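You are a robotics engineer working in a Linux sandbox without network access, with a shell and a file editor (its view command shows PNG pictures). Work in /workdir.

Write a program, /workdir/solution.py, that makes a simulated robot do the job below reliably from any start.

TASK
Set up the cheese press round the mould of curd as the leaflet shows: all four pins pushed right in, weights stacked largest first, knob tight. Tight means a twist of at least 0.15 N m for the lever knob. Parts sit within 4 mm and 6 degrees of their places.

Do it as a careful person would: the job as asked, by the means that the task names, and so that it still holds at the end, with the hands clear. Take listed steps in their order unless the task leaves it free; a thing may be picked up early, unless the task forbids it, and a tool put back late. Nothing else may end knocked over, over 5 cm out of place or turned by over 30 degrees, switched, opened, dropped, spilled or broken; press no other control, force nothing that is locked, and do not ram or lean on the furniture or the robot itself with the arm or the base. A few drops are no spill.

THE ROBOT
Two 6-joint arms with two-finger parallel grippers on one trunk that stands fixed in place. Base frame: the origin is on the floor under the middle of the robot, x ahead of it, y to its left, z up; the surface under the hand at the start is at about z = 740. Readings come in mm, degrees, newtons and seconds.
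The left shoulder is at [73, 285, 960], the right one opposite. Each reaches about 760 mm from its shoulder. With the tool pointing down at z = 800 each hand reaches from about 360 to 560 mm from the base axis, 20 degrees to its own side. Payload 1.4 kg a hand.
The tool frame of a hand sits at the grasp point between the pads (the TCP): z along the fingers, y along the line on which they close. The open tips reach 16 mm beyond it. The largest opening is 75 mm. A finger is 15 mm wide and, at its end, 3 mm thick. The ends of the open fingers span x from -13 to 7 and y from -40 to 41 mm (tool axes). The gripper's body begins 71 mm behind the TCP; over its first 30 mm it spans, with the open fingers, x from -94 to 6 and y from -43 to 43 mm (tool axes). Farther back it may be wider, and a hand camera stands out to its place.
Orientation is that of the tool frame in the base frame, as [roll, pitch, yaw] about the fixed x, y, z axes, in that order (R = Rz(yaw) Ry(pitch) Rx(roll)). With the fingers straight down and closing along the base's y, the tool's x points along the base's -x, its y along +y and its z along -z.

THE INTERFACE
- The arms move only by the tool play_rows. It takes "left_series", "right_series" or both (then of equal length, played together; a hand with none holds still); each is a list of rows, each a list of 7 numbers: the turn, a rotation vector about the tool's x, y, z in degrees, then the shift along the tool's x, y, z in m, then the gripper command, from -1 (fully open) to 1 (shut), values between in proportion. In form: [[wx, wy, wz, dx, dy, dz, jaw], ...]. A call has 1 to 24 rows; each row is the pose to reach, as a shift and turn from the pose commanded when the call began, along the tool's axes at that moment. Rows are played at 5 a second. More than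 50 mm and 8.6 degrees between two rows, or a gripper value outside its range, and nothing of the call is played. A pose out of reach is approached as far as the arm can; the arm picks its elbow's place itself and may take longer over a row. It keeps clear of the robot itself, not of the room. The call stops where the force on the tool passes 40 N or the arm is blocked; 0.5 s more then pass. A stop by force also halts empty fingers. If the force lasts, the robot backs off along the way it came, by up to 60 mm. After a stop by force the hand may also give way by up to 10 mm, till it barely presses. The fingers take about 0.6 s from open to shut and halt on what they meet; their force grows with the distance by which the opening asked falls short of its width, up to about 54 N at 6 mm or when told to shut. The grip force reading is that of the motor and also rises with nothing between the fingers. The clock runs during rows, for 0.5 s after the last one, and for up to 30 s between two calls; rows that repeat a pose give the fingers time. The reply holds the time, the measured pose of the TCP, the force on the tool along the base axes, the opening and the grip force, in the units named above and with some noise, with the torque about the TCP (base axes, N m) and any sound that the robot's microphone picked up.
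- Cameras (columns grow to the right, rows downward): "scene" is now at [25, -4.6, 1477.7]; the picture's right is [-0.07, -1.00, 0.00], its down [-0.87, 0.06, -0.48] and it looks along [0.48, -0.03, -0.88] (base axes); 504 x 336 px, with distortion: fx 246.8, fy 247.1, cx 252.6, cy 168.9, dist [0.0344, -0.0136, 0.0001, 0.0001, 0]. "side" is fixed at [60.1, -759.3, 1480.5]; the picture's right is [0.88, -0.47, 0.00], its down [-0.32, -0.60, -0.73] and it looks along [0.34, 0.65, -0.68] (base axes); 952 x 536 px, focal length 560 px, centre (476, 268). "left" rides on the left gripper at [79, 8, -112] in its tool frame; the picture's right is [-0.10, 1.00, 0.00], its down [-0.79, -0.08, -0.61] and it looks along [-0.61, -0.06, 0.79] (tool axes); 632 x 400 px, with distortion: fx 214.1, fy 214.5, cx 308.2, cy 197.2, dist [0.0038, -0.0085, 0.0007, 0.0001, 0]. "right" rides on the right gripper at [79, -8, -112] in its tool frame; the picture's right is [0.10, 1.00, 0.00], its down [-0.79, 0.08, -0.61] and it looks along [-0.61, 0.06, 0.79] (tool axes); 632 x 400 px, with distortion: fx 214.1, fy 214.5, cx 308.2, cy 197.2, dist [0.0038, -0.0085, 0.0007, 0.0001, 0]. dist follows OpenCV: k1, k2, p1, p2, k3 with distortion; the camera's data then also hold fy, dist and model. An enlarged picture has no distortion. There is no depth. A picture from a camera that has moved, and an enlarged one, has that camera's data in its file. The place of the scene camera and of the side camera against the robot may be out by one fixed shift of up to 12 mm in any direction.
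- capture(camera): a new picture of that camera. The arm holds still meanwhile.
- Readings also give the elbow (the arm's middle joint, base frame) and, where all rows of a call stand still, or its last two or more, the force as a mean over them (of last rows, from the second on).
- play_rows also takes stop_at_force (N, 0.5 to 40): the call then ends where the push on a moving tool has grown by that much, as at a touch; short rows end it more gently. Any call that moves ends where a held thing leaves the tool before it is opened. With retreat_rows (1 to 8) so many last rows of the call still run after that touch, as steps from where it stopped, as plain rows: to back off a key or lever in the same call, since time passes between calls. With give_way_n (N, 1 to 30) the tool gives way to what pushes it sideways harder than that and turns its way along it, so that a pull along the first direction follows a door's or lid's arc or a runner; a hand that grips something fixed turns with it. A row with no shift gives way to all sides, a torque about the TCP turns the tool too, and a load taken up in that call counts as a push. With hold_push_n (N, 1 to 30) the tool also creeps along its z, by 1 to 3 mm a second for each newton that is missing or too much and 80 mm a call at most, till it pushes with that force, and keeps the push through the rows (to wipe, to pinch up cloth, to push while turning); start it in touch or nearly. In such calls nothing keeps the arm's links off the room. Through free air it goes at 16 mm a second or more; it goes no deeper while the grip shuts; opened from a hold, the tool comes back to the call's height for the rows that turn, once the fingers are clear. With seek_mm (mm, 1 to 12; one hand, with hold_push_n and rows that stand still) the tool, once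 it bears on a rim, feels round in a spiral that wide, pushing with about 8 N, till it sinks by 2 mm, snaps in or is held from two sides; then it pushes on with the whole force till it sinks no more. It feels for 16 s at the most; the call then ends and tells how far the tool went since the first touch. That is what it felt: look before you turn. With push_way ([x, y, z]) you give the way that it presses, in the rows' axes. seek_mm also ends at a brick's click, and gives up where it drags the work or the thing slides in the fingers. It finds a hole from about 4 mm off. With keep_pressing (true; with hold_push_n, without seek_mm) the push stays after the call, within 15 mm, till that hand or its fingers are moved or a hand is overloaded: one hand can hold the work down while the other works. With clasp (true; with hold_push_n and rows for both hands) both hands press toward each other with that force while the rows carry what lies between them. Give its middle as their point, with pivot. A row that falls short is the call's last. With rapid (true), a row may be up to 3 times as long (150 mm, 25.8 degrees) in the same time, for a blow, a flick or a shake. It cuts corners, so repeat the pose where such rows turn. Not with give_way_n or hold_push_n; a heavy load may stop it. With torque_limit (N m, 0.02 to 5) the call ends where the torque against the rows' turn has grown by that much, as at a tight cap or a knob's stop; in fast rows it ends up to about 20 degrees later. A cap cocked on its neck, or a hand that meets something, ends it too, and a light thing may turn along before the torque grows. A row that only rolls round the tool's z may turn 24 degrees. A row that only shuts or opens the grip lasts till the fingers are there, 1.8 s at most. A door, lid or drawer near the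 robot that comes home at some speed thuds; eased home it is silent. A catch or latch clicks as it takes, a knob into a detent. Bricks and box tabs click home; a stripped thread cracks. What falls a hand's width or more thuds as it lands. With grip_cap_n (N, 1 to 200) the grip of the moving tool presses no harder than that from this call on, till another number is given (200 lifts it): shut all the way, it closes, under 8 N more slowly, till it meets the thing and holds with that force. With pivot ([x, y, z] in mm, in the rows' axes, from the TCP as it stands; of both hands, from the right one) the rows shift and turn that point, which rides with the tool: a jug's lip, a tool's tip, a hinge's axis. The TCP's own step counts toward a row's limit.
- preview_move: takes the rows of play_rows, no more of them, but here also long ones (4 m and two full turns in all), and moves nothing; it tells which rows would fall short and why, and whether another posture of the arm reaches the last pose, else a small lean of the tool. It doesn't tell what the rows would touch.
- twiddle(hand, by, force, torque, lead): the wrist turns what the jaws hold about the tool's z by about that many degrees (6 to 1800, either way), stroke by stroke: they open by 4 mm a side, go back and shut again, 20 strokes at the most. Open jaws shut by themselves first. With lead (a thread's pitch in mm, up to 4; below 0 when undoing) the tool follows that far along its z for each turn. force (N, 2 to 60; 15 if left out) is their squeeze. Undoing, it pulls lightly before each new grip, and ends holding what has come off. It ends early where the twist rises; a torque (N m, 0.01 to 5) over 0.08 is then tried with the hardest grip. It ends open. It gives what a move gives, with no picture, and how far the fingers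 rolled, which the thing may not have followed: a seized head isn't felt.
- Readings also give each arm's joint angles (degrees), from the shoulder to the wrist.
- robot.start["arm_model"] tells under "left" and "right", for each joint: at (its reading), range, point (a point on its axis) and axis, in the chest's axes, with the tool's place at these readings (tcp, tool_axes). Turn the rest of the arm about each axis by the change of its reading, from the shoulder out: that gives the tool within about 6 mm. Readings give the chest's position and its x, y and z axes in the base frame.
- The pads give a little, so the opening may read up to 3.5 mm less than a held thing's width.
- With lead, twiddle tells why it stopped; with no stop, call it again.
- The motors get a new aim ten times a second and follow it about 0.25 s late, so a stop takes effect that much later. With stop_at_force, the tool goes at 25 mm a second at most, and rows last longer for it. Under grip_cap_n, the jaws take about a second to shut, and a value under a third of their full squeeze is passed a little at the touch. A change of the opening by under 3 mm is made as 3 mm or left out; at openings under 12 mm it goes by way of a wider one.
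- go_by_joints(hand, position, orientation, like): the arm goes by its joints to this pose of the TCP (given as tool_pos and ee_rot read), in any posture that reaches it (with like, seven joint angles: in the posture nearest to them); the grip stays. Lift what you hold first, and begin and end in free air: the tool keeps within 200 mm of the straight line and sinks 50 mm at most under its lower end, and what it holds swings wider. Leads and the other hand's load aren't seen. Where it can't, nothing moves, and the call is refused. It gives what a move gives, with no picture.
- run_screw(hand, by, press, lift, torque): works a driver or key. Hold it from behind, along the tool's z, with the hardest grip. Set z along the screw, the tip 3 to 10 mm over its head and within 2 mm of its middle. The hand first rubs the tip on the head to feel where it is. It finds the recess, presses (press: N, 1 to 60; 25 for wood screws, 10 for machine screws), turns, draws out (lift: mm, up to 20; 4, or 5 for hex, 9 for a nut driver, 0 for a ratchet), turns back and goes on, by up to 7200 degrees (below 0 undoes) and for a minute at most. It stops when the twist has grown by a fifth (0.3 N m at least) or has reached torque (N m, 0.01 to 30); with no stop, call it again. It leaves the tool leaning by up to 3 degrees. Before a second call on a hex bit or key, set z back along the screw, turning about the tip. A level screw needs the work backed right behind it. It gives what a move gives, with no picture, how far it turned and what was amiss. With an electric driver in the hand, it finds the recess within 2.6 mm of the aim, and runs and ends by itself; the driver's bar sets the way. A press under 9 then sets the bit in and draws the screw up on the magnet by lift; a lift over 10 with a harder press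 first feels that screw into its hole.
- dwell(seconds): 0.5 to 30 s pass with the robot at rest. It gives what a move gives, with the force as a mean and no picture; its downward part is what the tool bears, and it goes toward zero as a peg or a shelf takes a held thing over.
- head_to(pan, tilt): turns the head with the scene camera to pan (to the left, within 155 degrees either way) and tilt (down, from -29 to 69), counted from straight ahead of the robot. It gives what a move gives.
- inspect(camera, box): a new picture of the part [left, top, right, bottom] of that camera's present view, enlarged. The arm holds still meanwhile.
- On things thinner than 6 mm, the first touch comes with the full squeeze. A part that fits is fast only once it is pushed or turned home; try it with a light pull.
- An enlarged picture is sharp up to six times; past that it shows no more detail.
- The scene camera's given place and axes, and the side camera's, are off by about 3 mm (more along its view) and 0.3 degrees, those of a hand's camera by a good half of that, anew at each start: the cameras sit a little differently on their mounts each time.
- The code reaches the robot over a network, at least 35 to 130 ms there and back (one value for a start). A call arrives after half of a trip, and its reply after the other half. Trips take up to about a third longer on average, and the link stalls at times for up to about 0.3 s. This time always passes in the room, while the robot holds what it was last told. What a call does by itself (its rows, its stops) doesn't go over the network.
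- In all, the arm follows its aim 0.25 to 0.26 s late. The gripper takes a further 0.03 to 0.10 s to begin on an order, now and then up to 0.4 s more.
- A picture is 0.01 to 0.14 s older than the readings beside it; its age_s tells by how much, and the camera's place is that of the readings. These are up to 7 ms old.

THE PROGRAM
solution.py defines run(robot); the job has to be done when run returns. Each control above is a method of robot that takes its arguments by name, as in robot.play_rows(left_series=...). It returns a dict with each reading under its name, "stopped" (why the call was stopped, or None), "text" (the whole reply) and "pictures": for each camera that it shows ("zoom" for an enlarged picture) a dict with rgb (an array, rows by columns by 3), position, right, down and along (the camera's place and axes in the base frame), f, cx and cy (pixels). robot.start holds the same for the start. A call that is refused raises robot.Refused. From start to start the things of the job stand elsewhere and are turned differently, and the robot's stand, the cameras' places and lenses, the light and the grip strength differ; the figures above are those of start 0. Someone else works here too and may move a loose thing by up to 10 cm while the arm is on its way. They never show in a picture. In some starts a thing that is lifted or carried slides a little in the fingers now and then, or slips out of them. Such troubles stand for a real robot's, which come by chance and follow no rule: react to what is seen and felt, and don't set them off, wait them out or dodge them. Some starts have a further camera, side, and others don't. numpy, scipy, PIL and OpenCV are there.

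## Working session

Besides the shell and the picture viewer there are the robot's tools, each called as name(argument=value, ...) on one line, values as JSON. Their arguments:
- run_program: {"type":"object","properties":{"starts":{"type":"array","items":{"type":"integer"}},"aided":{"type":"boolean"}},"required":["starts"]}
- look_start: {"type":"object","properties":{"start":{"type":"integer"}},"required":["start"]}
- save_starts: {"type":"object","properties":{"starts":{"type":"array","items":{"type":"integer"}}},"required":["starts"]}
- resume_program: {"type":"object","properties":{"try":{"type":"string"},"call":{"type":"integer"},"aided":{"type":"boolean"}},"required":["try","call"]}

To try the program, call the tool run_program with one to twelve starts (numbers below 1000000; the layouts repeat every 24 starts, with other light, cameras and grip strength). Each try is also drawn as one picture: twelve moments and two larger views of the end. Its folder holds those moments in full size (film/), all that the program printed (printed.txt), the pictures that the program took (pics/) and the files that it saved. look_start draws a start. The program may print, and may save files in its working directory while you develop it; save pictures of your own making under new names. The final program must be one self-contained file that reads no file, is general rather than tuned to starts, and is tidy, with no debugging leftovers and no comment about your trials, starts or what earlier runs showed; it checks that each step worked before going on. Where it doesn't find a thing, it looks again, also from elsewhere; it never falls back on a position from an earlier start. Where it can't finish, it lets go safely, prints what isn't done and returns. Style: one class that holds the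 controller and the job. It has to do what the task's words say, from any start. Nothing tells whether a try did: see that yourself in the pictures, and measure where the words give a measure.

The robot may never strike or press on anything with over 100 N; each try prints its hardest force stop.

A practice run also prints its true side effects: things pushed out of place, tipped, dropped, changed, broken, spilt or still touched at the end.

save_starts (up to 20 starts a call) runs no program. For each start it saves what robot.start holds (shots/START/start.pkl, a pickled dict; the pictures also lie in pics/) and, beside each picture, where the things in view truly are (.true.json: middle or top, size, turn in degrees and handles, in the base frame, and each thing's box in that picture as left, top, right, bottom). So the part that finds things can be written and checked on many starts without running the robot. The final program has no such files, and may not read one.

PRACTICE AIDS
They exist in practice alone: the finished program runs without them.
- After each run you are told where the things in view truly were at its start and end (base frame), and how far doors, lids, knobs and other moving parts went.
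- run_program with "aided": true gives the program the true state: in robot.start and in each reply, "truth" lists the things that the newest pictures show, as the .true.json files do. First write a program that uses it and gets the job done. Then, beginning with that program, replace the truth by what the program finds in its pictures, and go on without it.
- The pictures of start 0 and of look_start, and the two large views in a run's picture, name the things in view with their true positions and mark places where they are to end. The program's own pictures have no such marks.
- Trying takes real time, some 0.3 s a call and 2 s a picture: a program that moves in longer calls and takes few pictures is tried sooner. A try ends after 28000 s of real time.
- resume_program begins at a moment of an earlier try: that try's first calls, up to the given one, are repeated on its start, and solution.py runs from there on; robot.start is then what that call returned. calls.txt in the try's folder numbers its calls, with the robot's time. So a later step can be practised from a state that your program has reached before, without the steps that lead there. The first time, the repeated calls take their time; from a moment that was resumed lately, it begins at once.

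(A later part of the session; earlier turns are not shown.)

```bash
cd /workdir && ls && wc -l src/*.py && cat src/a_geom.py src/b_parts.py
```

```text
D.pkl
S.pkl
S2.pkl
all.sh
an1.py
ba.py
build.py
bv.py
cols.pkl
d1.py
d10.py
d2.py
d3.py
d4.py
d5.py
d6.py
d7.py
d8.py
d9.py
dev.py
dims.py
dl.sh
e.py
e1.py
fake.py
jl.py
kin.py
leaf.pkl
lg.sh
lib.py
meas.py
mem.txt
mk.sh
mont.py
new_f.py
o1.txt
o2.txt
ov.sh
pics
res.pkl
runs
shots
show.py
solution.py
src
start0
sub.py
sv.py
svdata.pkl
t1.py
t10.py
t11.py
t12.py
t13.py
t14.py
t15.py
t16.py
t17.py
t18.py
t19.py
t2.py
t20.py
t21.py
t22.py
t23.py
t24.py
t25.py
t26.py
t27.py
t28.py
t29.py
t3.py
t30.py
t31.py
t32.py
t33.py
t34.py
t35.py
t36.py
t37.py
t38.py
t39.py
t4.py
t40.py
t41.py
t42.py
t43.py
t44.py
t45.py
t46.py
t47.py
t48.py
t49.py
t5.py
t50.py
t51.py
t52.py
t53.py
t54.py
t55.py
t56.py
t57.py
t58.py
t59.py
t6.py
t60.py
t61.py
t7.py
t8.py
t9.py
truths.txt
v
wb.py
   239 src/a_geom.py
    92 src/b_parts.py
   204 src/c_vision.py
   145 src/d_arm.py
   443 src/e_plan.py
   205 src/f_search.py
   339 src/g_control.py
   510 src/h_job.py
  2177 total
"""Sets up a lever cheese press with two soft arms.

The parts are known by their shapes. Their outlines are fitted to the pictures of the head's camera to lay
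out the table, and to those of the hands' cameras to tell where a hand and what it holds truly are.
Lengths are in mm, poses are 4 x 4 matrices in the base frame, angles are in degrees unless said otherwise.
"""
import contextlib
import functools
import itertools
from types import SimpleNamespace as Record

import cv2
import numpy as np
from scipy.ndimage import distance_transform_edt
from scipy.sparse.csgraph import dijkstra
from scipy.spatial import ConvexHull
from scipy.spatial.transform import Rotation

X, Y, Z = np.eye(3)
TABLE = 740.0
Trouble = type("Trouble", (Exception,), {"__doc__": "A step went wrong and has to be taken up anew."})


# ---------------------------------------------------------------------------------------------- poses

def unit(v):
    return v / (np.linalg.norm(v, axis=-1, keepdims=True) + 1e-12)


def turn(vector):
    """The matrix of a rotation vector given in degrees."""
    return cv2.Rodrigues(np.radians(np.asarray(vector, float)))[0]


def turn_of(matrix):
    return Rotation.from_matrix(matrix[:3, :3]).as_rotvec(degrees=True)


def pose(position=(0, 0, 0), rotation=None):
    result = np.eye(4)
    result[:3, 3] = position
    if rotation is not None:
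        result[:3, :3] = rotation
    return result


def upright(position, yaw=0.0):
    return pose(position, turn(Z * yaw))


def inverse(a):
    return pose(-a[:3, :3].T @ a[:3, 3], a[:3, :3].T)


def carry(a, points):
    return np.asarray(points, float) @ a[:3, :3].T + a[:3, 3]


def shifted(a, by):
    return pose(a[:3, 3] + by, a[:3, :3])


def about(centre, vector):
    """The motion that turns by a rotation vector about a point."""
    rotation = turn(vector)
    return pose(centre - rotation @ centre, rotation)


def between(a, b, share):
    return pose(a[:3, 3] + share * (b[:3, 3] - a[:3, 3]), turn(share * turn_of(b @ inverse(a))) @ a[:3, :3])


def apart(a, b):
    """The distance and the angle between two poses."""
    return np.linalg.norm(a[:3, 3] - b[:3, 3]), np.linalg.norm(turn_of(a @ inverse(b)))


def bearing(vector):
    return np.degrees(np.arctan2(vector[1], vector[0]))


def wrap(angle, period=360.0):
    return (angle + period / 2) % period - period / 2


def angle_between(a, b):
    return np.degrees(np.arccos(np.clip(unit(a) @ unit(b), -1, 1)))


# --------------------------------------------------------------------------------------------- shapes

# Colours are given against the table's: brightness, red over blue and green over both, in logarithms.
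COLOURS = dict(table=(0, 0, 0), room=(0.2, 0.4, 0.03), wood=(0, 0.6, 0.04), brown=(-0.3, 0.57, -0.14),
               white=(0, 0.35, 0), steel=(0.15, 0.17, -0.03), black=(-0.45, 0.06, -0.05),
               red=(-0.2, 0.7, -0.42), green=(-0.2, 0.04, 0.33), yellow=(0.12, 0.62, 0.16),
               shiny=(0.15, 0.17, -0.03))
COLOUR = {name: index for index, name in enumerate(COLOURS)}


def hull(corners, colour="black"):
    planes = np.unique(ConvexHull(corners).equations.round(6), axis=0)
    return Record(planes=planes, corners=np.asarray(corners, float), colour=COLOUR[colour], straight=False, rounded=0)


def block(x, y, z, colour="black", rounded=0.0):
    """A box by its spans; a single number is a width about zero."""
    spans = [sorted(s) if np.ndim(s) else [-s / 2, s / 2] for s in (x, y, z)]
    planes = np.array([[*(sign * axis), -sign * span[sign > 0]]
                       for axis, span in zip(np.eye(3), spans) for sign in (-1, 1)])
    return Record(planes=planes, corners=np.array(list(itertools.product(*spans)), float),
                  colour=COLOUR[colour], straight=True, rounded=rounded)


def rod(radius, span, colour="black", at=(0, 0, 0), axis=Z, rounded=(0, 0)):
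    """A cylinder along an axis through a point; the rims of its two ends may be rounded."""
    side = Y if axis[0] else X
    frame = pose(at, np.c_[side, np.cross(axis, side), axis])
    corners = carry(frame, [turn(Z * angle) @ (radius, 0, z) for angle in range(0, 360, 18) for z in span])
    return Record(planes=None, radius=radius, span=span, frame=frame, back=inverse(frame), rounded=rounded,
                  corners=corners, colour=COLOUR[colour])


def piece_distance(piece, points):
    if piece.planes is not None:
        over = piece.planes[:, :3] @ points.T + piece.planes[:, 3:]
        if not piece.straight:
            return over.max(0)
    else:
        x, y, z = piece.back[:3, :3] @ points.T + piece.back[:3, 3:]
        over = np.array([np.sqrt(x * x + y * y) - piece.radius, np.maximum(piece.span[0] - z, z - piece.span[1])])
    return np.sqrt((np.maximum(over, 0) ** 2).sum(0)) + np.minimum(over.max(0), 0)


def distance(form, points):
    """The signed distance of points from a shape, in the shape's own axes."""
    result = np.min([piece_distance(piece, points) for piece in form.pieces], axis=0)
    for cut in form.cuts:
        result = np.maximum(result, -piece_distance(cut, points))
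    return result


def piece_crossing(piece, origin, rays):
    """Where rays enter and leave a convex piece; they miss it where entering comes later."""
    if piece.planes is not None:
        rate = piece.planes[:, :3] @ rays.T + 1e-12
        at = -(piece.planes @ np.r_[origin, 1])[:, None] / rate
        return np.where(rate < 0, at, -np.inf).max(0), np.where(rate > 0, at, np.inf).min(0)
    start, way = carry(piece.back, origin), piece.back[:3, :3] @ rays.T + 1e-12
    square, along = (way[:2] ** 2).sum(0), start[:2] @ way[:2]
    gap = along ** 2 - square * (start[:2] @ start[:2] - piece.radius ** 2)
    root = np.sqrt(np.maximum(gap, 0))
    ends = (np.array(piece.span)[:, None] - start[2]) / way[2]
    enter, leave = np.maximum((-along - root) / square, ends.min(0)), np.minimum((root - along) / square, ends.max(0))
    return np.where(gap > 0, enter, np.inf), leave


def cast(things, origin, rays):
    """How far each unit ray goes, and the colour that it meets."""
    reach = np.where(rays[:, 2] < -0.05, (TABLE - origin[2]) / np.minimum(rays[:, 2], -0.05), 1e4)
    colour = np.where(reach < 1e4, COLOUR["table"], COLOUR["room"])
    reach = np.full(len(rays), 1e4)
    for thing in things:
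        form, start, way = thing.form, carry(inverse(thing.pose), origin), rays @ thing.pose[:3, :3]
        toward = form.centre - start
        near = np.flatnonzero(toward @ toward - (way @ toward) ** 2 < form.radius ** 2)
        if not len(near):
            continue
        way = way[near]
        gaps = [piece_crossing(cut, start, way) for cut in form.cuts]
        for piece in form.pieces:
            enter, leave = piece_crossing(piece, start, way)
            for gap_in, gap_out in gaps:
                enter = np.where((gap_in <= enter) & (enter < gap_out), gap_out, enter)
            first = (enter < leave) & (enter > 0) & (enter < reach[near])
            reach[near[first]], colour[near[first]] = enter[first], piece.colour
    return reach, colour


def steps(low, high, spacing):
    count = max(1, round((high - low) / spacing))
    return low + (np.arange(count) + 0.5) * (high - low) / count


def piece_edges(piece, spacing):
    """Points on a piece's edges, each with the edge's direction, its two faces' normals and its rounding."""
    rows = []
    if piece.planes is None:
        axes = piece.frame[:3, :3]
        for end, rounded, face in zip(piece.span, piece.rounded, (-Z, Z)):
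            for angle in steps(0, 2 * np.pi, min(spacing / piece.radius, 0.3)):
                out = np.array([np.cos(angle), np.sin(angle), 0])
                rows.append(np.r_[carry(piece.frame, out * piece.radius + Z * end), axes @ np.cross(Z, out),
                                  axes @ out, axes @ face, rounded])
    else:
        touching = np.abs(piece.corners @ piece.planes[:, :3].T + piece.planes[:, 3]) < 1e-2
        for i, j in itertools.combinations(range(len(piece.planes)), 2):
            ends, faces = piece.corners[touching[:, i] & touching[:, j]], piece.planes[[i, j], :3]
            if len(ends) == 2 and faces[0] @ faces[1] < 0.8:
                way, length = unit(ends[1] - ends[0]), np.linalg.norm(ends[1] - ends[0])
                rows += [np.r_[ends[0] + along * way, way, *faces, piece.rounded] for along in steps(0, length, spacing)]
    return np.array(rows, float).reshape(-1, 13)


def shape(pieces, cuts=(), rims=(), spacing=1.5):
    """A solid made of pieces less cuts, with points along its true edges; rims add only their edges.

    It is searched for by the colours of its first two pieces.
    """
    form = Record(pieces=list(pieces), cuts=list(cuts), spacing=spacing, colours={piece.colour for piece in pieces[:2]})
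    corners = np.vstack([piece.corners for piece in pieces])
    form.low, form.high = corners.min(0), corners.max(0)
    form.centre, form.radius = (form.low + form.high) / 2, np.linalg.norm(form.high - form.low) / 2
    rows = np.vstack([piece_edges(piece, spacing) for piece in [*pieces, *cuts, *rims]])
    filled = sum(distance(form, rows[:, :3] + 0.2 * (i * rows[:, 6:9] + j * rows[:, 9:12])) < 0
                 for i in (-1, 1) for j in (-1, 1))
    rows[filled != 1, 12] = 0
    form.edges = rows[filled % 2 == 1]
    return form


def outline(form, eye):
    """A shape's edges as seen from the eye: points as if sharp, points as rounded, and directions."""
    sharp, tangent, rounded = form.edges[:, :3], form.edges[:, 3:6], form.edges[:, 12:]
    corner = form.edges[:, 6:9] + form.edges[:, 9:12]
    grazing = unit(np.cross(sharp - eye, tangent))
    lean = (grazing * corner).sum(1, keepdims=True)
    bulge = np.where(np.abs(lean) > 1, grazing * np.sign(lean), unit(corner))
    rows = [np.c_[sharp, sharp + rounded * (bulge - corner), tangent][((np.abs(lean) > 1) | (rounded < 2))[:, 0]]]
    for piece in form.pieces:
        if piece.planes is None:
            local, axes = carry(piece.back, eye), piece.frame[:3, :3]
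            spread = np.arccos(min(piece.radius / (np.hypot(*local[:2]) + 1e-9), 1))
            heights = steps(piece.span[0] + piece.rounded[0], piece.span[1] - piece.rounded[1], form.spacing)
            for angle in np.arctan2(local[1], local[0]) + np.array([-spread, spread]):
                out = np.array([np.cos(angle), np.sin(angle), 0])
                line = carry(piece.frame, out * piece.radius + np.outer(heights, Z))
                line = line[np.abs(distance(form, line + 0.2 * axes @ out) - 0.2) < 0.1]
                rows.append(np.c_[line, line, np.tile(axes[:, 2], (len(line), 1))])
    return np.split(np.vstack(rows), 3, axis=1)


# ---------------------------------------------------------------------------------------------- parts
# Each part has its origin in the middle of its underside. The frame's x runs toward the long end of its base,
# and its front, where the pins go in, faces its -y. A pin has its origin in its middle, and x toward its tip.

BASE_TOP, SHOULDER, POST_TOP = 30.0, 134.0, 220.0
POSTS, AXIS = (-115.0, 55.0), -30.0
HOLES = ((POSTS[0], 158.0), (POSTS[1], 158.0), (POSTS[0], 188.5), (POSTS[1], 206.8))
PIVOT, SPINDLE, LEVER_HEIGHT = -93.8, 141.2, 20.0
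THREAD_START, THREAD_END = 75.0, 68.0  # the knob's underside above the lever's
WEIGHTS = dict(black=28.0, red=25.0, green=22.0, yellow=19.0)
MASS = dict(frame=1.1, pan=0.12, mould=0.25, follower=0.05, bar=0.11, pin=0.04, plunger=0.02, lever=0.15, knob=0.03,
            black=0.22, red=0.17, green=0.13, yellow=0.1)
MASS_CENTRE = dict(frame=(-6, 0, 33), lever=(-12, 0, 12), pin=(-14, 0, 0))
FINGER = np.array([(-62, -84, 27), (-38, -38, 20), (-8, -16, 7.5), (16, -4, 2.5)])  # z, least x and thickness


def frame_shape():
    pieces, cuts, rims = [block(320, 150, (0, BASE_TOP), "wood", 3.0)], [], []
    for x, floor in zip(POSTS, (178, 167.5)):
        span = (x - 12, x + 12)
        pieces += [block(span, 44, (BASE_TOP, SHOULDER), "wood", 1.2), block(span, 30, (SHOULDER, floor), "wood", 0.3)]
        pieces += [block(span, (9 * side, 15 * side), (floor, POST_TOP), "wood", 0.3) for side in (-1, 1)]
    pieces += [rod(4, (BASE_TOP, 36.4), "brown", (AXIS + i, j, 0), rounded=(0, 1.9))
               for i, j in itertools.product((-44.7, 44.7), repeat=2)]
    for x, z in HOLES:
        cuts.append(rod(4.7, (-30, 30), at=(x, 0, z), axis=Y))
        rims += [rod(4.7, (-half, half), at=(x, 0, z), axis=Y) for half in (9, 15)]
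    return shape(pieces, cuts, rims, spacing=2.0)


def cup_shape(radius, height, floor, colour, floor_colour):
    inner = radius - 3.2
    return shape([rod(inner, (1, floor + 1), floor_colour), rod(radius, (0, height), colour)],
                 [rod(inner, (floor, 99))], [rod(inner, (-9, height))])


def bar_shape():
    holes = [[rod(10.6, z)] + [block((x - 12.6, x + 12.6), 31.2, z) for x in (-85, 85)] for z in ((-9, 30), (0, 18))]
    return shape([block(220, 50, (0, 18), "brown", 0.3)], *holes)


def lever_shape():
    beam, end = (0, LEVER_HEIGHT), (SPINDLE, 0, 0)
    return shape([block((-157.5, -106.8), 30, (0, 36), "brown", 1.5), block((-106.8, SPINDLE), 16, beam, "brown", 1.0),
                  block((-81.2, -73.2), 26, beam, "brown", 1.0), rod(16, beam, "brown", end),
                  rod(5, (LEVER_HEIGHT, 68), "steel", end), rod(4, (68, 82), "steel", end, rounded=(0, 0.7))],
                 *[[rod(4.6, (-half, half), at=(PIVOT, 0, 10), axis=Y)] for half in (20, 8)])


def knob_shape():
    lobes = [rod(5.05, (17, 29), at=turn(Z * angle) @ X * 11.65, rounded=(1, 1)) for angle in range(0, 360, 60)]
    return shape([rod(8.7, (0, 17)), rod(13.8, (17, 29), rounded=(1, 1)), *lobes], spacing=1.0)


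def pin_shape():
    """The tip's edge is counted several times over, as it tells more than the long sides."""
    form = shape([rod(8, (-35, -21.5), "steel", axis=X, rounded=(0.9, 0.9)),
                  rod(4, (-21.5, 35), "shiny", axis=X, rounded=(0, 1.9))], spacing=1.0)
    form.edges = np.repeat(form.edges, np.where(form.edges[:, 0] > 30, 5, 1), axis=0)
    return form


SHAPES = dict(
    frame=frame_shape(), bar=bar_shape(), lever=lever_shape(), pin=pin_shape(), knob=knob_shape(),
    pan=cup_shape(58, 20, 4, "steel", "steel"), mould=cup_shape(42, 70, 40, "white", "wood"),
    follower=shape([rod(38, (0, 10), "wood", rounded=(1.4, 1.4)), rod(17, (10, 42), "wood")],
                   [rod(10.6, (32, 99))], [rod(10.6, (-9, 42))]),
    plunger=shape([rod(10, (0, 74), "wood", rounded=(1.7, 1.7))]),
    rack=shape([block((-20, 34), 165, (0, 4), "wood")]),
    leaflet=shape([hull([(x + back, y, z) for y in (-210, 210) for x, z in ((0, 0), (140, 263)) for back in span], colour)
                   for span, colour in (((0, 4), "white"), ((4, 8), "wood"))], spacing=6.0),
    unseen=shape([block((360, 900), 1600, (TABLE, 965))], spacing=500),
    robot=shape([block((-95, 173), 856, (780, 853)), rod(45, (840, 1500), at=(-45, 0, 0)),
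                 *[rod(50, (840, 1010), at=(60, y, 0)) for y in (-300, 300)]], spacing=500),
    **{name: shape([rod(radius, (0, 12), name)], [rod(5.6, (-9, 20))], [rod(5.6, (0, 12))], spacing=1.0)
       for name, radius in WEIGHTS.items()})


RACK_PLACES = [pose((0, y, 9)) for y in (-62.3, -20.8, 20.8, 62.3)]
SHAPES["full rack"] = shape([block((-20, 34), 165, (0, 4), "wood")] + [
    rod(radius, span, "steel", place[:3, 3], X) for place in RACK_PLACES for radius, span in ((8, (-35, -21.5)), (4, (-21.5, 35)))])


def hand_shape(opening, spacing=50.0):
    """The fingers and the gripper's body in tool axes."""
    pieces = [block((-94, 6), 86, (-101, -71)), block((-94, 6), opening + 54, (-74, -62))]
    for side in (-1, 1):
        rings = [[(x, side * (opening / 2 + y), z) for x in (low, 6) for y in (0, thick)] for z, low, thick in FINGER]
        pieces += [hull(near + far) for near, far in zip(rings, rings[1:])]
    return shape(pieces, spacing=spacing)
```

```bash
cd /workdir && cat src/c_vision.py
```

```text
# --------------------------------------------------------------------------------------------- vision

FEATURES = np.array([[0.25, 0.25, 0.25], [0.7, 0.0, -0.7], [-0.5, 1.0, -0.5]])


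def contrast_table():
    """For each pair of colours, the way in which the features must change from one to the other, if known."""
    values = np.array(list(COLOURS.values()), float)
    change = values[None] - values[:, None]
    dark = np.arange(len(values)) == COLOUR["black"]
    change[..., 0] *= np.where(dark[None] | dark[:, None], 1.0, 0.15)
    shiny, woods = COLOUR["shiny"], [COLOUR["wood"], COLOUR["brown"]]
    change[woods, shiny, 0], change[shiny, woods, 0] = 0.7, -0.7
    return np.where(np.linalg.norm(change, axis=-1, keepdims=True) > 0.3, unit(change), 0.0)


CONTRAST = contrast_table()


def make_view(picture):
    rgb = picture["rgb"].astype(np.float32)
    axes = Rotation.from_matrix(np.c_[picture["right"], picture["down"], picture["along"]]).as_matrix()
    return Record(pose=pose(picture["position"], axes), rgb=rgb, size=np.array(rgb.shape[1::-1]), slopes={},
                  focal=np.array([picture["f"], picture.get("fy", picture["f"])]),
                  middle=np.array([picture["cx"], picture["cy"]]) - 0.5, bend=picture.get("dist", np.zeros(5)))


def project(view, points):
    """Pixels and depths of points."""
    local = carry(inverse(view.pose), points)
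    flat = np.clip(local[..., :2] / np.maximum(local[..., 2:], 1.0), -2, 2)
    square = np.minimum((flat ** 2).sum(-1, keepdims=True), 3.4)
    flat = flat * (1 + view.bend[0] * square + view.bend[1] * square ** 2) \
        + 2 * flat * (flat @ view.bend[[3, 2]])[..., None] + square * view.bend[[3, 2]]
    return flat * view.focal + view.middle, local[..., 2]


def zoom_box(view, points, least):
    """The part of a view that shows the points, no smaller than a share of it."""
    pixels = project(view, points)[0]
    low, high = pixels.min(0), pixels.max(0)
    half = view.size / 2 * np.clip(((high - low + 16) / view.size).max(), least, 1)
    middle = np.clip((low + high) / 2, half, view.size - half)
    return [int(value) for value in np.r_[middle - half, middle + half]]


def slopes(view, blur):
    """The picture's slopes along its columns and rows, in features and relative to its brightness."""
    if blur not in view.slopes:
        smooth = cv2.GaussianBlur(view.rgb, (0, 0), blur)
        level = cv2.GaussianBlur(view.rgb.mean(2), (0, 0), 2.5 * blur)[..., None] + 25
        features = smooth @ FEATURES.T.astype(np.float32)
        view.slopes[blur] = [cv2.Sobel(features, cv2.CV_32F, *way) * (blur + 0.5) * 0.3 / level
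                             for way in ((1, 0), (0, 1))]
    return view.slopes[blur]


def response(view, edges, pixels, blur):
    """How strongly the picture shows each edge at each of its pixels (edges by trials by 2)."""
    grid = pixels.astype(np.float32)
    across, down = [cv2.remap(image, grid, None, cv2.INTER_LINEAR) for image in slopes(view, blur)]
    change = across * edges.normal[:, None, :1] + down * edges.normal[:, None, 1:]
    along = down * edges.normal[:, None, :1] - across * edges.normal[:, None, 1:]
    known = edges.contrast.any(1)[:, None]
    strength = np.where(known, (change * edges.contrast[:, None]).sum(2), 0.7 * np.linalg.norm(change, axis=2))
    return np.maximum(strength - 0.5 * np.linalg.norm(along, axis=2), 0)


def visible_edges(view, things, screens, gap=3.0):
    """Points on the things' edges that the view should show, about gap pixels apart."""
    eye, rows = view.pose[:3, 3], []
    for index, thing in enumerate(things):
        sharp, own, tangents = outline(thing.form, carry(inverse(thing.pose), eye))
        points, ways = carry(thing.pose, sharp), tangents @ thing.pose[:3, :3].T
        pixels, depth = project(view, points)
        length = np.linalg.norm(project(view, points + ways * thing.form.spacing)[0] - pixels, axis=1)
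        keep = (depth > 20) & (pixels > 3).all(1) & (pixels < view.size - 4).all(1)
        keep &= (np.arange(len(own)) * 0.618 % 1 < length / gap) & (length * depth > 0.2 * view.focal[0])
        rows.append(np.c_[own, tangents, points, ways, depth, np.full(len(own), index)][keep])
    rows = np.vstack(rows)
    sight = rows[:, 6:9] - eye
    span = np.linalg.norm(sight, axis=1)
    aside = unit(np.cross(sight, rows[:, 9:12])) * (1.2 * rows[:, 12:13] / view.focal[0])
    reach, colour = cast([*things, *screens], eye, unit(np.vstack([sight, sight - aside, sight + aside])))
    reach, colour = reach.reshape(3, -1), colour.reshape(3, -1)
    keep = (reach[0] > span - 1.5 - 2.5 * np.sqrt(np.linalg.norm(aside, axis=1))) & (reach.min(0) > span - 15)
    edges = Record(own=rows[keep, :3], tangent=rows[keep, 3:6], owner=rows[keep, 13].astype(int),
                   contrast=CONTRAST[colour[1, keep], colour[2, keep]])
    place_edges(view, things, edges)
    return edges


def place_edges(view, things, edges):
    poses = np.array([thing.pose for thing in things])[edges.owner]
    edges.point = np.einsum("nij,nj->ni", poses[:, :3, :3], edges.own) + poses[:, :3, 3]
    ways = np.einsum("nij,nj->ni", poses[:, :3, :3], edges.tangent)
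    edges.pixel, edges.depth = project(view, edges.point)
    along = unit(project(view, edges.point + 0.3 * ways)[0] - edges.pixel)
    edges.normal = np.c_[-along[:, 1], along[:, 0]]


def freedom(members, centre, turns, shifts, axes=np.eye(3)):
    """Lets things or views move together; turns and shifts say how far that is likely, about or along each axis."""
    spread = np.diag(np.r_[np.broadcast_to(turns, 3), np.broadcast_to(shifts, 3)].astype(float))
    return Record(members=members, centre=np.array(centre, float),
                  modes=np.kron(np.eye(2), axes) @ spread[:, spread.any(0)])


def pixel_rates(view, things, edges, freedoms):
    """How the edges' pixels move with each mode of each freedom (edges by 2 by modes)."""
    local = carry(inverse(view.pose), edges.point)
    lens = np.zeros((len(local), 2, 3))
    lens[:, 0, 0], lens[:, 1, 1], lens[:, :, 2] = 1, 1, -local[:, :2] / local[:, 2:]
    lens = lens * (view.focal / local[:, 2:])[..., None] @ view.pose[:3, :3].T
    blocks = []
    for free in freedoms:
        moves = np.array([any(item is member for member in free.members) for item in [*things, view]], float)
        arm = (edges.point - free.centre)[:, None]
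        motion = np.cross(np.radians(free.modes[:3].T)[None], arm) + free.modes[3:].T
        blocks.append(lens @ motion.transpose(0, 2, 1) * (moves[edges.owner] - moves[-1])[:, None, None])
    return np.concatenate(blocks, axis=2)


def apply_step(freedoms, step):
    for free in freedoms:
        twist, step = free.modes @ step[:free.modes.shape[1]], step[free.modes.shape[1]:]
        motion = shifted(about(free.centre, twist[:3]), twist[3:])
        for member in free.members:
            member.pose = motion @ member.pose


def rough_step(view, things, screens, freedoms):
    """The move within the freedoms that lays the edges best on the picture, by ever narrower random trials."""
    edges = visible_edges(view, things, screens, gap=6.0)
    size = sum(free.modes.shape[1] for free in freedoms)
    keep = pixel_rates(view, things, edges, freedoms).any((1, 2))
    if keep.sum() < 8:
        return np.zeros(size)
    keep &= np.arange(len(keep)) * 0.382 % 1 < 260 / keep.sum()
    edges = Record(**{name: values[keep] for name, values in vars(edges).items()})
    rates = pixel_rates(view, things, edges, freedoms).astype(np.float32)
    power, ways = np.linalg.eigh(np.einsum("nai,naj->ij", rates, rates) / len(rates))
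    rng, trials = np.random.default_rng(0), np.zeros((1, size))
    for blur, count, reach in ((3.0, 1500, np.inf), (3.0, 500, 4.0), (1.5, 500, 2.5), (1.5, 400, 1.2)):
        spread = ways * np.minimum(reach / np.sqrt(np.maximum(power, 1e-9)), 1.2 if reach == np.inf else 0.5)
        fresh = trials[rng.integers(len(trials), size=count)] + rng.normal(size=(count, size)) @ spread.T
        trials = np.vstack([trials, fresh])
        strength = response(view, edges, edges.pixel[:, None] + (rates @ trials.T).transpose(0, 2, 1), blur)
        score = (strength / (strength + 0.1)).mean(0) - 0.002 * (trials ** 2).sum(1)
        trials = trials[np.argsort(-score)[:12]]
    return trials[0]


def edge_peaks(view, edges, width):
    """The four likeliest places of each edge along its normal, with their weights."""
    offsets = np.arange(-width, width + 0.1, 0.5)
    strength = response(view, edges, edges.pixel[:, None] + offsets[:, None] * edges.normal[:, None], 0.7)
    before, here, after = strength[:, :-2], strength[:, 1:-1], strength[:, 2:]
    weight = np.where((here > before) & (here >= after) & (here > 0.02), here ** 2 / (here ** 2 + 0.005), 0)
    place = offsets[1:-1] + 0.25 * (after - before) / np.maximum(2 * here - before - after, 1e-6)
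    best = np.argsort(-weight, axis=1)[:, :4]
    return np.take_along_axis(place, best, 1), np.take_along_axis(weight, best, 1)


def fit(views, things, freedoms, screens=(), rough=0, widths=(8, 4, 2.5)):
    """Moves things and views within their freedoms till the edges lie on the pictures.

    The first few freedoms, as many as rough says, are searched widely one by one before all are refined together.
    Gives each thing the number of its edge points in view and the share of them that the pictures bear out,
    and returns the covariance of the modes.
    """
    size = sum(free.modes.shape[1] for free in freedoms)
    total, firmness = np.zeros(size), np.eye(size)
    for free, first in zip(freedoms[:rough], np.cumsum([0] + [free.modes.shape[1] for free in freedoms])):
        step = rough_step(views[0], things, screens, [free])
        apply_step([free], step)
        total[first:first + len(step)] = step
    for width in widths:
        seen = [(view, visible_edges(view, things, screens)) for view in views]
        seen = [(view, edges) for view, edges in seen if len(edges.owner)]
        if not seen:
            for thing in things:
                thing.seen, thing.support = 0, 0.0
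            return firmness
        rates = np.vstack([np.einsum("na,nai->ni", edges.normal, pixel_rates(view, things, edges, freedoms))
                           for view, edges in seen])
        place, weight = map(np.vstack, zip(*[edge_peaks(view, edges, width) for view, edges in seen]))
        step = np.zeros(size)
        for spread in np.geomspace(width / 2, max(width / 6, 0.6), 10):
            miss = place - (rates @ step)[:, None]
            share = weight * np.exp(-0.5 * (miss / spread) ** 2)
            share /= (share.sum(1, keepdims=True) + 0.15) * 4 * spread ** 2
            firmness = rates.T @ (rates * share.sum(1, keepdims=True)) + np.eye(size)
            step += np.linalg.solve(firmness, rates.T @ (share * miss).sum(1) - total - step)
        apply_step(freedoms, step)
        total += step
    owner = np.concatenate([edges.owner for _, edges in seen])
    borne = (weight * (np.abs(place - (rates @ step)[:, None]) < 1.0)).max(1)
    for index, thing in enumerate(things):
        thing.seen = int((owner == index).sum())
        thing.support = borne[owner == index].sum() / max(thing.seen, 1)
    return np.linalg.inv(firmness)
```

```bash
cd /workdir && cat src/g_control.py
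```

```text
# ------------------------------------------------------------------------------------------ the robot

ORDER = ("pan", "mould", "follower", "bar", "pin0", "pin1", "plunger", "lever", "pin2", "pin3", *WEIGHTS, "knob")
LEADS = dict(bar=[(-85, 0, 0), (85, 0, 0)], lever=[(PIVOT, 0, 0), (PIVOT + POSTS[1] - POSTS[0], 0, 0)], pin=[(35, 0, 0)])
PECKS = np.array([0.55 * np.sqrt(k) * np.array([np.cos(2.4 * k), np.sin(2.4 * k)]) for k in range(10)])
# How a seated part may be turned and shifted.
SEATED = dict(pin=(1.0, (4, 0.4, 0.4)), plunger=(0.7, (1, 1, 3)), knob=((1, 1, 20), (1, 1, 3)))
# Why pictures may not fit: a shift of the press or offsets of the joints, and how much better each has to fit.
DOUBTS = ((0, 0, 0), (12, 0, 0.1), (0, 1.5, 0.11), (0, 2.5, 0.14))
SHOWN = dict(pin=0.22, frame=0.3, bar=0.55, lever=0.45)  # the share of its edges that a part shows at the least
# The ways in which a held part may have moved: turns and shifts in tool axes, and how much better each has to fit.
SLIPS = ((0.5, 0.5, 0), (0.3, (4, 0.7, 4), 0.06), ((1, 7, 2), 0.3, 0.06), ((3.7, 9.7, 5.2), (6.7, 2.2, 6.7), 0.16))
HIDING = ("bar", "lever")  # parts that hide their seats from the hand that holds them
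ROOMS = (32.0, 18.0)  # the room to be left about a part that is laid down: as wished for, and at the least
GATE = 3.0  # how far before the rim of its seat a part is lined up
LEAST_RUN = np.array([0.5, 0.8, 0.8, 1, 1, 1])
SOFT_GRIP = 8.0  # the squeeze (N) that lets a pin swivel into line with its hole
TIGHT = 0.27  # the twist (N m) at which the knob is left
SURE, CERTAIN = 0.62, 0.9  # the scores from which a search counts as a find, and from which it goes no further
ATTEMPTS = 8


class CheesePress:
    """The controller of the two arms, and the job."""

    def __init__(self, robot):
        self.robot, start = robot, robot.start
        self.parts, self.fixtures = {}, [Record(kind="robot", form=SHAPES["robot"], pose=pose())]
        self.head, self.head_fault, self.table = None, pose(), None
        self.arms = [make_arm(name, start["arm_model"][name], np.array(start["chest position"]))
                     for name in ("left", "right")]
        for arm in self.arms:
            arm.command = self.read_pose(start, arm)
            arm.motor = arm.link = angles_for(arm, arm.command)
            arm.opening, arm.jaw, arm.held, arm.centre, arm.lens_shift = 75.0, -1.0, None, np.zeros(3), np.zeros(3)
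            self.calibrate_lens(arm, start["pictures"][arm.name], start)

    @property
    def things(self):
        return [part for part in self.parts.values() if part.pose is not None] + self.fixtures

    def others(self, *left_out):
        return [thing for thing in self.things if not any(thing is other for other in left_out)]

    # ---- moving an arm

    @staticmethod
    def read_pose(reply, arm):
        rotation = Rotation.from_euler("xyz", reply[f"{arm.name}_ee_rot"], degrees=True)
        return pose(reply[f"{arm.name}_tool_pos"], rotation.as_matrix())

    def note(self, reply, mover=None, path=()):
        """Takes in a reply's readings; the links follow the motors through the play along the mover's path."""
        for arm in self.arms:
            motor = angles_for(arm.read, self.read_pose(reply, arm))
            for angles in [*(path + motor - path[-1] if arm is mover else ()), motor]:
                arm.link = np.clip(arm.link, angles - PLAY, angles + PLAY)
            moved = np.linalg.norm(motor - arm.motor)
            kept = np.r_[np.full(6, np.exp(-moved / 30)), np.ones(15)]
            arm.faults.mean *= kept
            arm.faults.cov *= np.outer(kept, kept)
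            loosen(arm.faults, 0.2 * np.sqrt(1 - kept[:6] ** 2))
            arm.motor, arm.opening = motor, reply[f"{arm.name}_opening"]
            if arm.held:
                arm.held.pose = self.tool(arm) @ arm.in_hand
        for arm in self.arms:
            if arm.held and (arm.opening < 0.2 * arm.width or "left the tool" in str(reply["stopped"])):
                part, arm.held = arm.held, None
                part.lost = True
                self.load(arm)
                raise Trouble(f"the {part.kind} slipped out of the fingers")
        return reply

    @staticmethod
    def angles(arm):
        """Where the joints truly stand."""
        return arm.link + joint_faults(arm, arm.link)

    def tool(self, arm):
        return tool_at(arm, self.angles(arm))

    def play(self, arm, commands, **limits):
        """Sends joint angles as rows, with more rows between them where a step would be too long.

        Where the robot finds a row too near to its own body, that is given a wider berth from then on.
        """
        tools, last, reply = [], arm.command, None
        for tool in tool_at(arm.read, np.clip(commands, arm.limits[:, 0] + 0.8, arm.limits[:, 1] - 0.8)):
            length, angle = apart(last, tool)
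            count = int(max(length / 48, angle / 8.3)) + 1
            tools += [between(last, tool, k / count) for k in range(1, count + 1)]
            last = tool
        for first in range(0, len(tools), 24):
            moves = [inverse(arm.command) @ tool for tool in tools[first:first + 24]]
            rows = [[*map(float, turn_of(move)), *map(float, move[:3, 3] / 1000), arm.jaw] for move in moves]
            reply = self.robot.play_rows(**{f"{arm.name}_series": rows}, **limits)
            arm.command = arm.command @ moves[-1]
            arm.command[:3, :3] = turn(turn_of(arm.command))
            if reply["stopped"]:
                arm.command = self.read_pose(reply, arm)
                break
            if "out of reach" in reply["text"]:
                if "robot's body" in reply["text"]:
                    self.fixtures[0].pose = shifted(self.fixtures[0].pose, (5, 0, 5))
                self.pin_down(arm, reply)
                raise Trouble(f"the {arm.name} arm fell short")
        return reply

    def pin_down(self, arm, reply):
        """Makes the pose that an arm has got to its commanded one, after a call that ended at an unknown row."""
        arm.command = self.read_pose(reply, arm)
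        try:
            reply = self.robot.go_by_joints(hand=arm.name, position=reply[f"{arm.name}_tool_pos"],
                                            orientation=reply[f"{arm.name}_ee_rot"], like=reply[f"{arm.name}_joint angles"])
        except self.robot.Refused:
            loosen(arm.drag, FRICTION)
        self.note(reply)

    def drive(self, arm, path, push=None, free=True, **limits):
        """Follows true joint angles, leading each joint by its friction, play and sag; free moves refine those.

        A push is a force, or one for each step, that the tool is to exert on top of that, with its point of the tool.
        """
        if not np.isfinite(path).all():
            raise Trouble(f"the {arm.name} arm can't reach")
        links = path - joint_faults(arm, path - joint_faults(arm, path))
        link, way, motors, ways = arm.link, np.zeros(6), [], []
        for goal in links:
            moving = (np.abs(goal - link) > 0.04) | ((goal - link) * way > 0)
            link, way = np.where(moving, goal, link), np.where(moving, np.sign(goal - link), way)
            motors.append(np.where(way == 0, arm.motor, link + way * PLAY))
            ways.append(way)
        motors, ways = np.array(motors), np.array(ways)
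        per_kg = torques(arm, path, 9.81 * Z, arm.centre) / STIFFNESS
        commands = motors + arm.drag.mean[:6] + ways * arm.drag.mean[6:12] + per_kg * arm.drag.mean[12]
        if push is not None:
            commands += torques(arm, path, *push) / STIFFNESS
        travel = np.linalg.norm(motors[-1] - arm.motor)
        reply = self.play(arm, [*commands, commands[-1]], **limits)
        self.note(reply, None if reply["stopped"] else arm, motors)
        if free and reply["stopped"]:
            raise Trouble(f"the {arm.name} arm was {reply['stopped']}")
        loosen(arm.drag, np.r_[np.full(6, min(0.04 + 0.012 * travel, 0.35)), FRICTION * min(0.02 + 0.004 * travel, 0.12)])
        if free and way.any():
            rates = np.c_[np.eye(6), np.diag(way), per_kg[-1]][way != 0]
            miss, doubt = (motors[-1] - arm.motor)[way != 0], rates @ arm.drag.cov @ rates.T + 0.015 * np.eye(len(rates))
            gain = arm.drag.cov @ rates.T @ np.linalg.inv(doubt) * min(25 / (miss @ np.linalg.solve(doubt, miss) + 1e-6), 1)
            arm.drag.mean += gain @ miss
            arm.drag.cov -= gain @ rates @ arm.drag.cov
            arm.drag.mean[6:12] = np.clip(arm.drag.mean[6:12], 0.3 * FRICTION, 2.5 * FRICTION)
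        return reply

    def slide(self, arm, tool, step=12.0, **how):
        """Takes the tool straight to a pose, slowing down at the end."""
        path = line(arm, self.tool(arm), tool, step)
        last = path[-2] if len(path) > 1 else self.angles(arm)
        self.drive(arm, np.vstack([path[:-1], last + np.outer((0.6, 0.9, 1), path[-1] - last)]), **how)

    def back_off(self, arm, shift):
        """Shifts the tool as far along a straight line as the arm allows."""
        path = line(arm, self.tool(arm), shifted(self.tool(arm), shift))
        count = np.argmin(np.r_[leeway(arm, path) > min(2, leeway(arm, self.angles(arm))), False])
        if count:
            self.slide(arm, tool_at(arm, path[count - 1]))

    def withdraw(self, arm):
        """Backs the hand out of a tight place, along the roomiest of a few straight ways."""
        tool, spheres, things = self.tool(arm), self.spheres(arm), self.others(arm.held)
        shifts = [HOVER * unit(up * Z - back * tool[:3, 2]) for up, back in ((1, 0), (1, 1), (0, 1), (-0.7, 1))]
        paths = [line(arm, tool, shifted(tool, shift), 8) for shift in shifts]
        rooms = [room_for(arm, path, spheres, things).mean() if leeway(arm, path).min() > 0 else -99 for path in paths]
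        self.back_off(arm, shifts[np.argmax(rooms)])

    def run_up(self, arm, tool, way):
        """Comes to a pose along a way from a little farther back, so that friction holds each joint from a known side."""
        goal = angles_for(arm, tool)
        run = goal - angles_for(arm, shifted(tool, -14 * way))
        run = np.where(run < -0.1, -1, 1) * np.maximum(np.abs(run), LEAST_RUN)
        back = line(arm, self.tool(arm), tool_at(arm, goal - run))
        self.drive(arm, np.vstack([back, goal - np.outer((1, 0.88, 0.65, 0.42, 0.22, 0.08, 0), run)]))

    def approach(self, arm, tool, way, tolerance, points=(PAD,), tries=3):
        """Repeats the run-up till points of the tool come to their places; a miss along the way counts less."""
        for _ in range(tries):
            self.run_up(arm, tool, way)
            misses = carry(tool, points) - carry(self.tool(arm), points)
            if np.linalg.norm(misses - 0.7 * np.outer(misses @ way, way), axis=1).max() < tolerance:
                break

    def plunge(self, arm, shift):
        """Goes on slowly from a run-up, with every joint led as it is."""
        tool = self.tool(arm)
        path = line(arm, tool, shifted(tool, shift), 1.6) - self.angles(arm)
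        self.note(self.play(arm, angles_for(arm.read, arm.command) + np.vstack([path, path[-1]])))

    def spheres(self, arm, opening=None):
        rows = hand_spheres(arm, max(arm.opening, opening or 0))
        return np.vstack([rows, part_spheres(arm.held.form, arm.in_hand)]) if arm.held else rows

    def travel(self, arm, tool, opening=None):
        """Takes the tool to a pose along a free way, with empty jaws going to an opening meanwhile."""
        goal, spheres = angles_for(arm, tool), self.spheres(arm, opening)
        level = arm.in_hand[:3, 2] if arm.held and arm.held.kind == "mould" and not toppled(arm.held) else None
        if leeway(arm, goal) < 1:
            raise Trouble(f"the {arm.name} arm can't reach")
        for seed in range(5):
            corners = route(arm, self.angles(arm), goal, spheres, self.others(arm.held), level, seed)
            if corners is not None:
                break
        else:
            raise Trouble(f"no free way for the {arm.name} arm")
        if opening:
            arm.jaw = 1 - opening / 37.5
        path = spread_out(arm, corners, 30 if arm.held else 38)
        path = np.vstack([path[0], path, path[-1], path[-1]])
        self.drive(arm, (path[:-2] + 2 * path[1:-1] + path[2:]) / 4)

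    def rest(self, arm, rows=1, **limits):
        """Takes the lead off the joints, so that the arm stays where it is without pressing on anything."""
        self.drive(arm, np.array([self.angles(arm)] * rows), free=False, **limits)

    def set_jaws(self, arm, opening, **limits):
        arm.jaw = 1 - min(opening, 75) / 37.5
        self.rest(arm, 5, **limits)

    @staticmethod
    def parked(arm):
        return arm.side * arm.motor[0] > 80 and tool_at(arm, arm.motor)[2, 3] > 950

    def park(self, arm):
        if not self.parked(arm):
            self.travel(arm, aim((60, arm.side * 560, 980), arm.side * 90, 10), 75)

    # ---- looking

    def calibrate_lens(self, arm, picture, reply):
        """Finds how far a hand's camera sits from where it is said to, from the open fingers in its picture."""
        view, tool = make_view(picture), self.read_pose(reply, arm)
        arm.lens = copy_at(view, inverse(tool) @ view.pose)
        fingers = Record(form=hand_shape(reply[f"{arm.name}_opening"] - 1.3, 1.0), pose=tool.copy())
        fingers.form.edges = fingers.form.edges[fingers.form.edges[:, 2] > -30]
        fit([view], [fingers], [freedom([fingers], tool[:3, 3], 0, 2)], rough=1, widths=(4, 2.5))
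        if fingers.support > 0.4:
            arm.lens_shift = -carry(inverse(tool), fingers.pose[:3, 3])

    def hand_view(self, arm, points=None):
        """A picture from a hand, enlarged round the points if any are given, placed where the hand truly is."""
        if points is None:
            view = make_view(self.robot.capture(camera=arm.name)["pictures"][arm.name])
        else:
            box = zoom_box(copy_at(arm.lens, self.tool(arm) @ arm.lens.pose), points, 0.25)
            view = make_view(self.robot.inspect(camera=arm.name, box=box)["pictures"]["zoom"])
        read = tool_at(arm.read, arm.motor)
        view.pose = self.tool(arm) @ pose(arm.lens_shift) @ inverse(read) @ view.pose
        return view

    def press_parts(self):
        return [part for part in self.parts.values() if part.mounted]

    def follow_slip(self, part, views, hand):
        """Moves the held part in the fingers if the pictures show it clearly better elsewhere."""
        best, around = Record(merit=-1), [hand, *self.others(part)]
        for turns, shifts, handicap in SLIPS[:2] if part.kind == "pin" and len(views) == 1 else SLIPS:
            handicap *= 1 if len(views) > 1 else 2
            if best.merit < 0.8 - handicap:
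                trial = copy_at(part, part.pose)
                loose = freedom([trial], carry(hand.pose, PAD), turns, shifts, hand.pose[:3, :3])
                fit(views[::-1], [trial], [loose], around, handicap > 0, (4, 2.5))
                trial.merit = trial.support - handicap
                best = trial if trial.merit > best.merit else best
        part.pose = best.pose

    def match(self, arm, hand, views, above, focus, seated, width):
        """Fits the hand, what it holds and the things about it to its pictures and to any from above.

        The part in focus is searched for more widely, and in all directions if it has just been seated.
        Where there are enlarged pictures, only the press counts beside these parts. Gives how many edge points
        the surroundings should show, and how many of them are borne out.
        """
        before, press, held, close = hand.pose, self.press_parts(), [arm.held] * bool(arm.held), len(views) > 1
        rates = tool_rates(arm, arm.link)
        prior = rates @ arm.faults.cov @ rates.T
        modes = np.linalg.cholesky(prior)
        freedoms = [Record(members=[*views, hand, *held], centre=before[:3, 3], modes=modes)]
        loose = [thing for thing in self.others(*press, *held) if (thing is focus if close else thing.kind not in UNMODELLED)]
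        if focus:
            turns, shifts = (0, 0, min(300 / focus.form.radius, 8)), (3, 3, 0)
            if focus.askew:
                turns, shifts = (3, 3, turns[2]), 3
            if seated:
                turns, shifts = SEATED.get(focus.kind, (1.5, (1.5, 1.5, 3)))
            freedoms.append(freedom(press if focus.mounted and not seated else [focus], carry(focus.pose, focus.form.centre),
                                    width * np.array(turns), width * np.array(shifts),
                                    focus.pose[:3, :3] if seated else np.eye(3)))
        rough = len(freedoms)
        freedoms += [freedom(held, carry(before, PAD), 0.5, 0.5)] * len(held)
        freedoms += [freedom([thing], thing.pose[:3, 3], (0, 0, 0.4), (0.8, 0.8, 0)) for thing in loose if thing is not focus]
        freedoms += [freedom([part], part.pose[:3, 3], 0, (0.6, 0.6, 0)) for part in press[1:] if part is not focus]
        if press and not close:
            freedoms.append(freedom(press, press[0].pose[:3, 3], (0, 0, 0.4), (0.8, 0.8, 0)))
        if above:
            freedoms.append(freedom(above, before[:3, 3], 0.3, 4))
            fit(above, press, freedoms[-1:], [hand, *held], 1, (6, 3))
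        spread = fit(above + views, press + held + loose, freedoms, [hand, self.fixtures[0]], rough, (6, 4, 2.5))
        gain = arm.faults.cov @ rates.T @ np.linalg.inv(prior)
        for _ in range(3):
            now = self.tool(arm)
            amend(arm, gain @ np.r_[turn_of(hand.pose @ inverse(now)), (hand.pose - now)[:3, 3]])
        arm.faults.cov = arm.faults.cov - gain @ (prior - modes @ spread[:6, :6] @ modes.T) @ gain.T
        if held:
            arm.in_hand = inverse(hand.pose) @ arm.held.pose
        around = press + [thing for thing in loose if thing is not focus]
        return sum(thing.seen for thing in around), sum(thing.seen * thing.support for thing in around)

    def look(self, arm, focus=None, spots=(), seated=False, width=1.0):
        """Corrects what is believed by new pictures from a hand; spots, each a set of points, ask for enlarged ones."""
        views, above = [self.hand_view(arm)] + [self.hand_view(arm, points) for points in spots], []
        hand, press = Record(kind="hand", form=hand_shape(arm.opening), pose=self.tool(arm)), self.press_parts()
        if arm.held:
            self.follow_slip(arm.held, views, hand)
            if spots and arm.held.kind in HIDING:
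                above = [self.head_view(carry(arm.held.pose, list(itertools.product((-120, 120), (-30, 30), (-70, 30)))))]
        records = [arm, arm.faults, hand, *views, *above, *self.things]
        start, best = snapshot(records), Record(merit=-1)
        for shift, offset, handicap in DOUBTS:
            restore(start)
            loosen(arm.faults, np.repeat((0.12, offset), 6))
            if shift and press:
                shifting = freedom(press, press[0].pose[:3, 3], (0, 0, shift / 3), (shift, shift, 0))
                fit(views[:1], press, [shifting], [hand, *self.others(*press)], 1, (6, 4))
            seen, borne = self.match(arm, hand, views, above, focus, seated, width)
            if borne / max(seen, 150) - handicap > best.merit:
                best = Record(merit=borne / max(seen, 150) - handicap, state=snapshot(records))
            if best.merit > 0.42 or seen < 150:
                break
        restore(best.state)
        return views, [hand]
```

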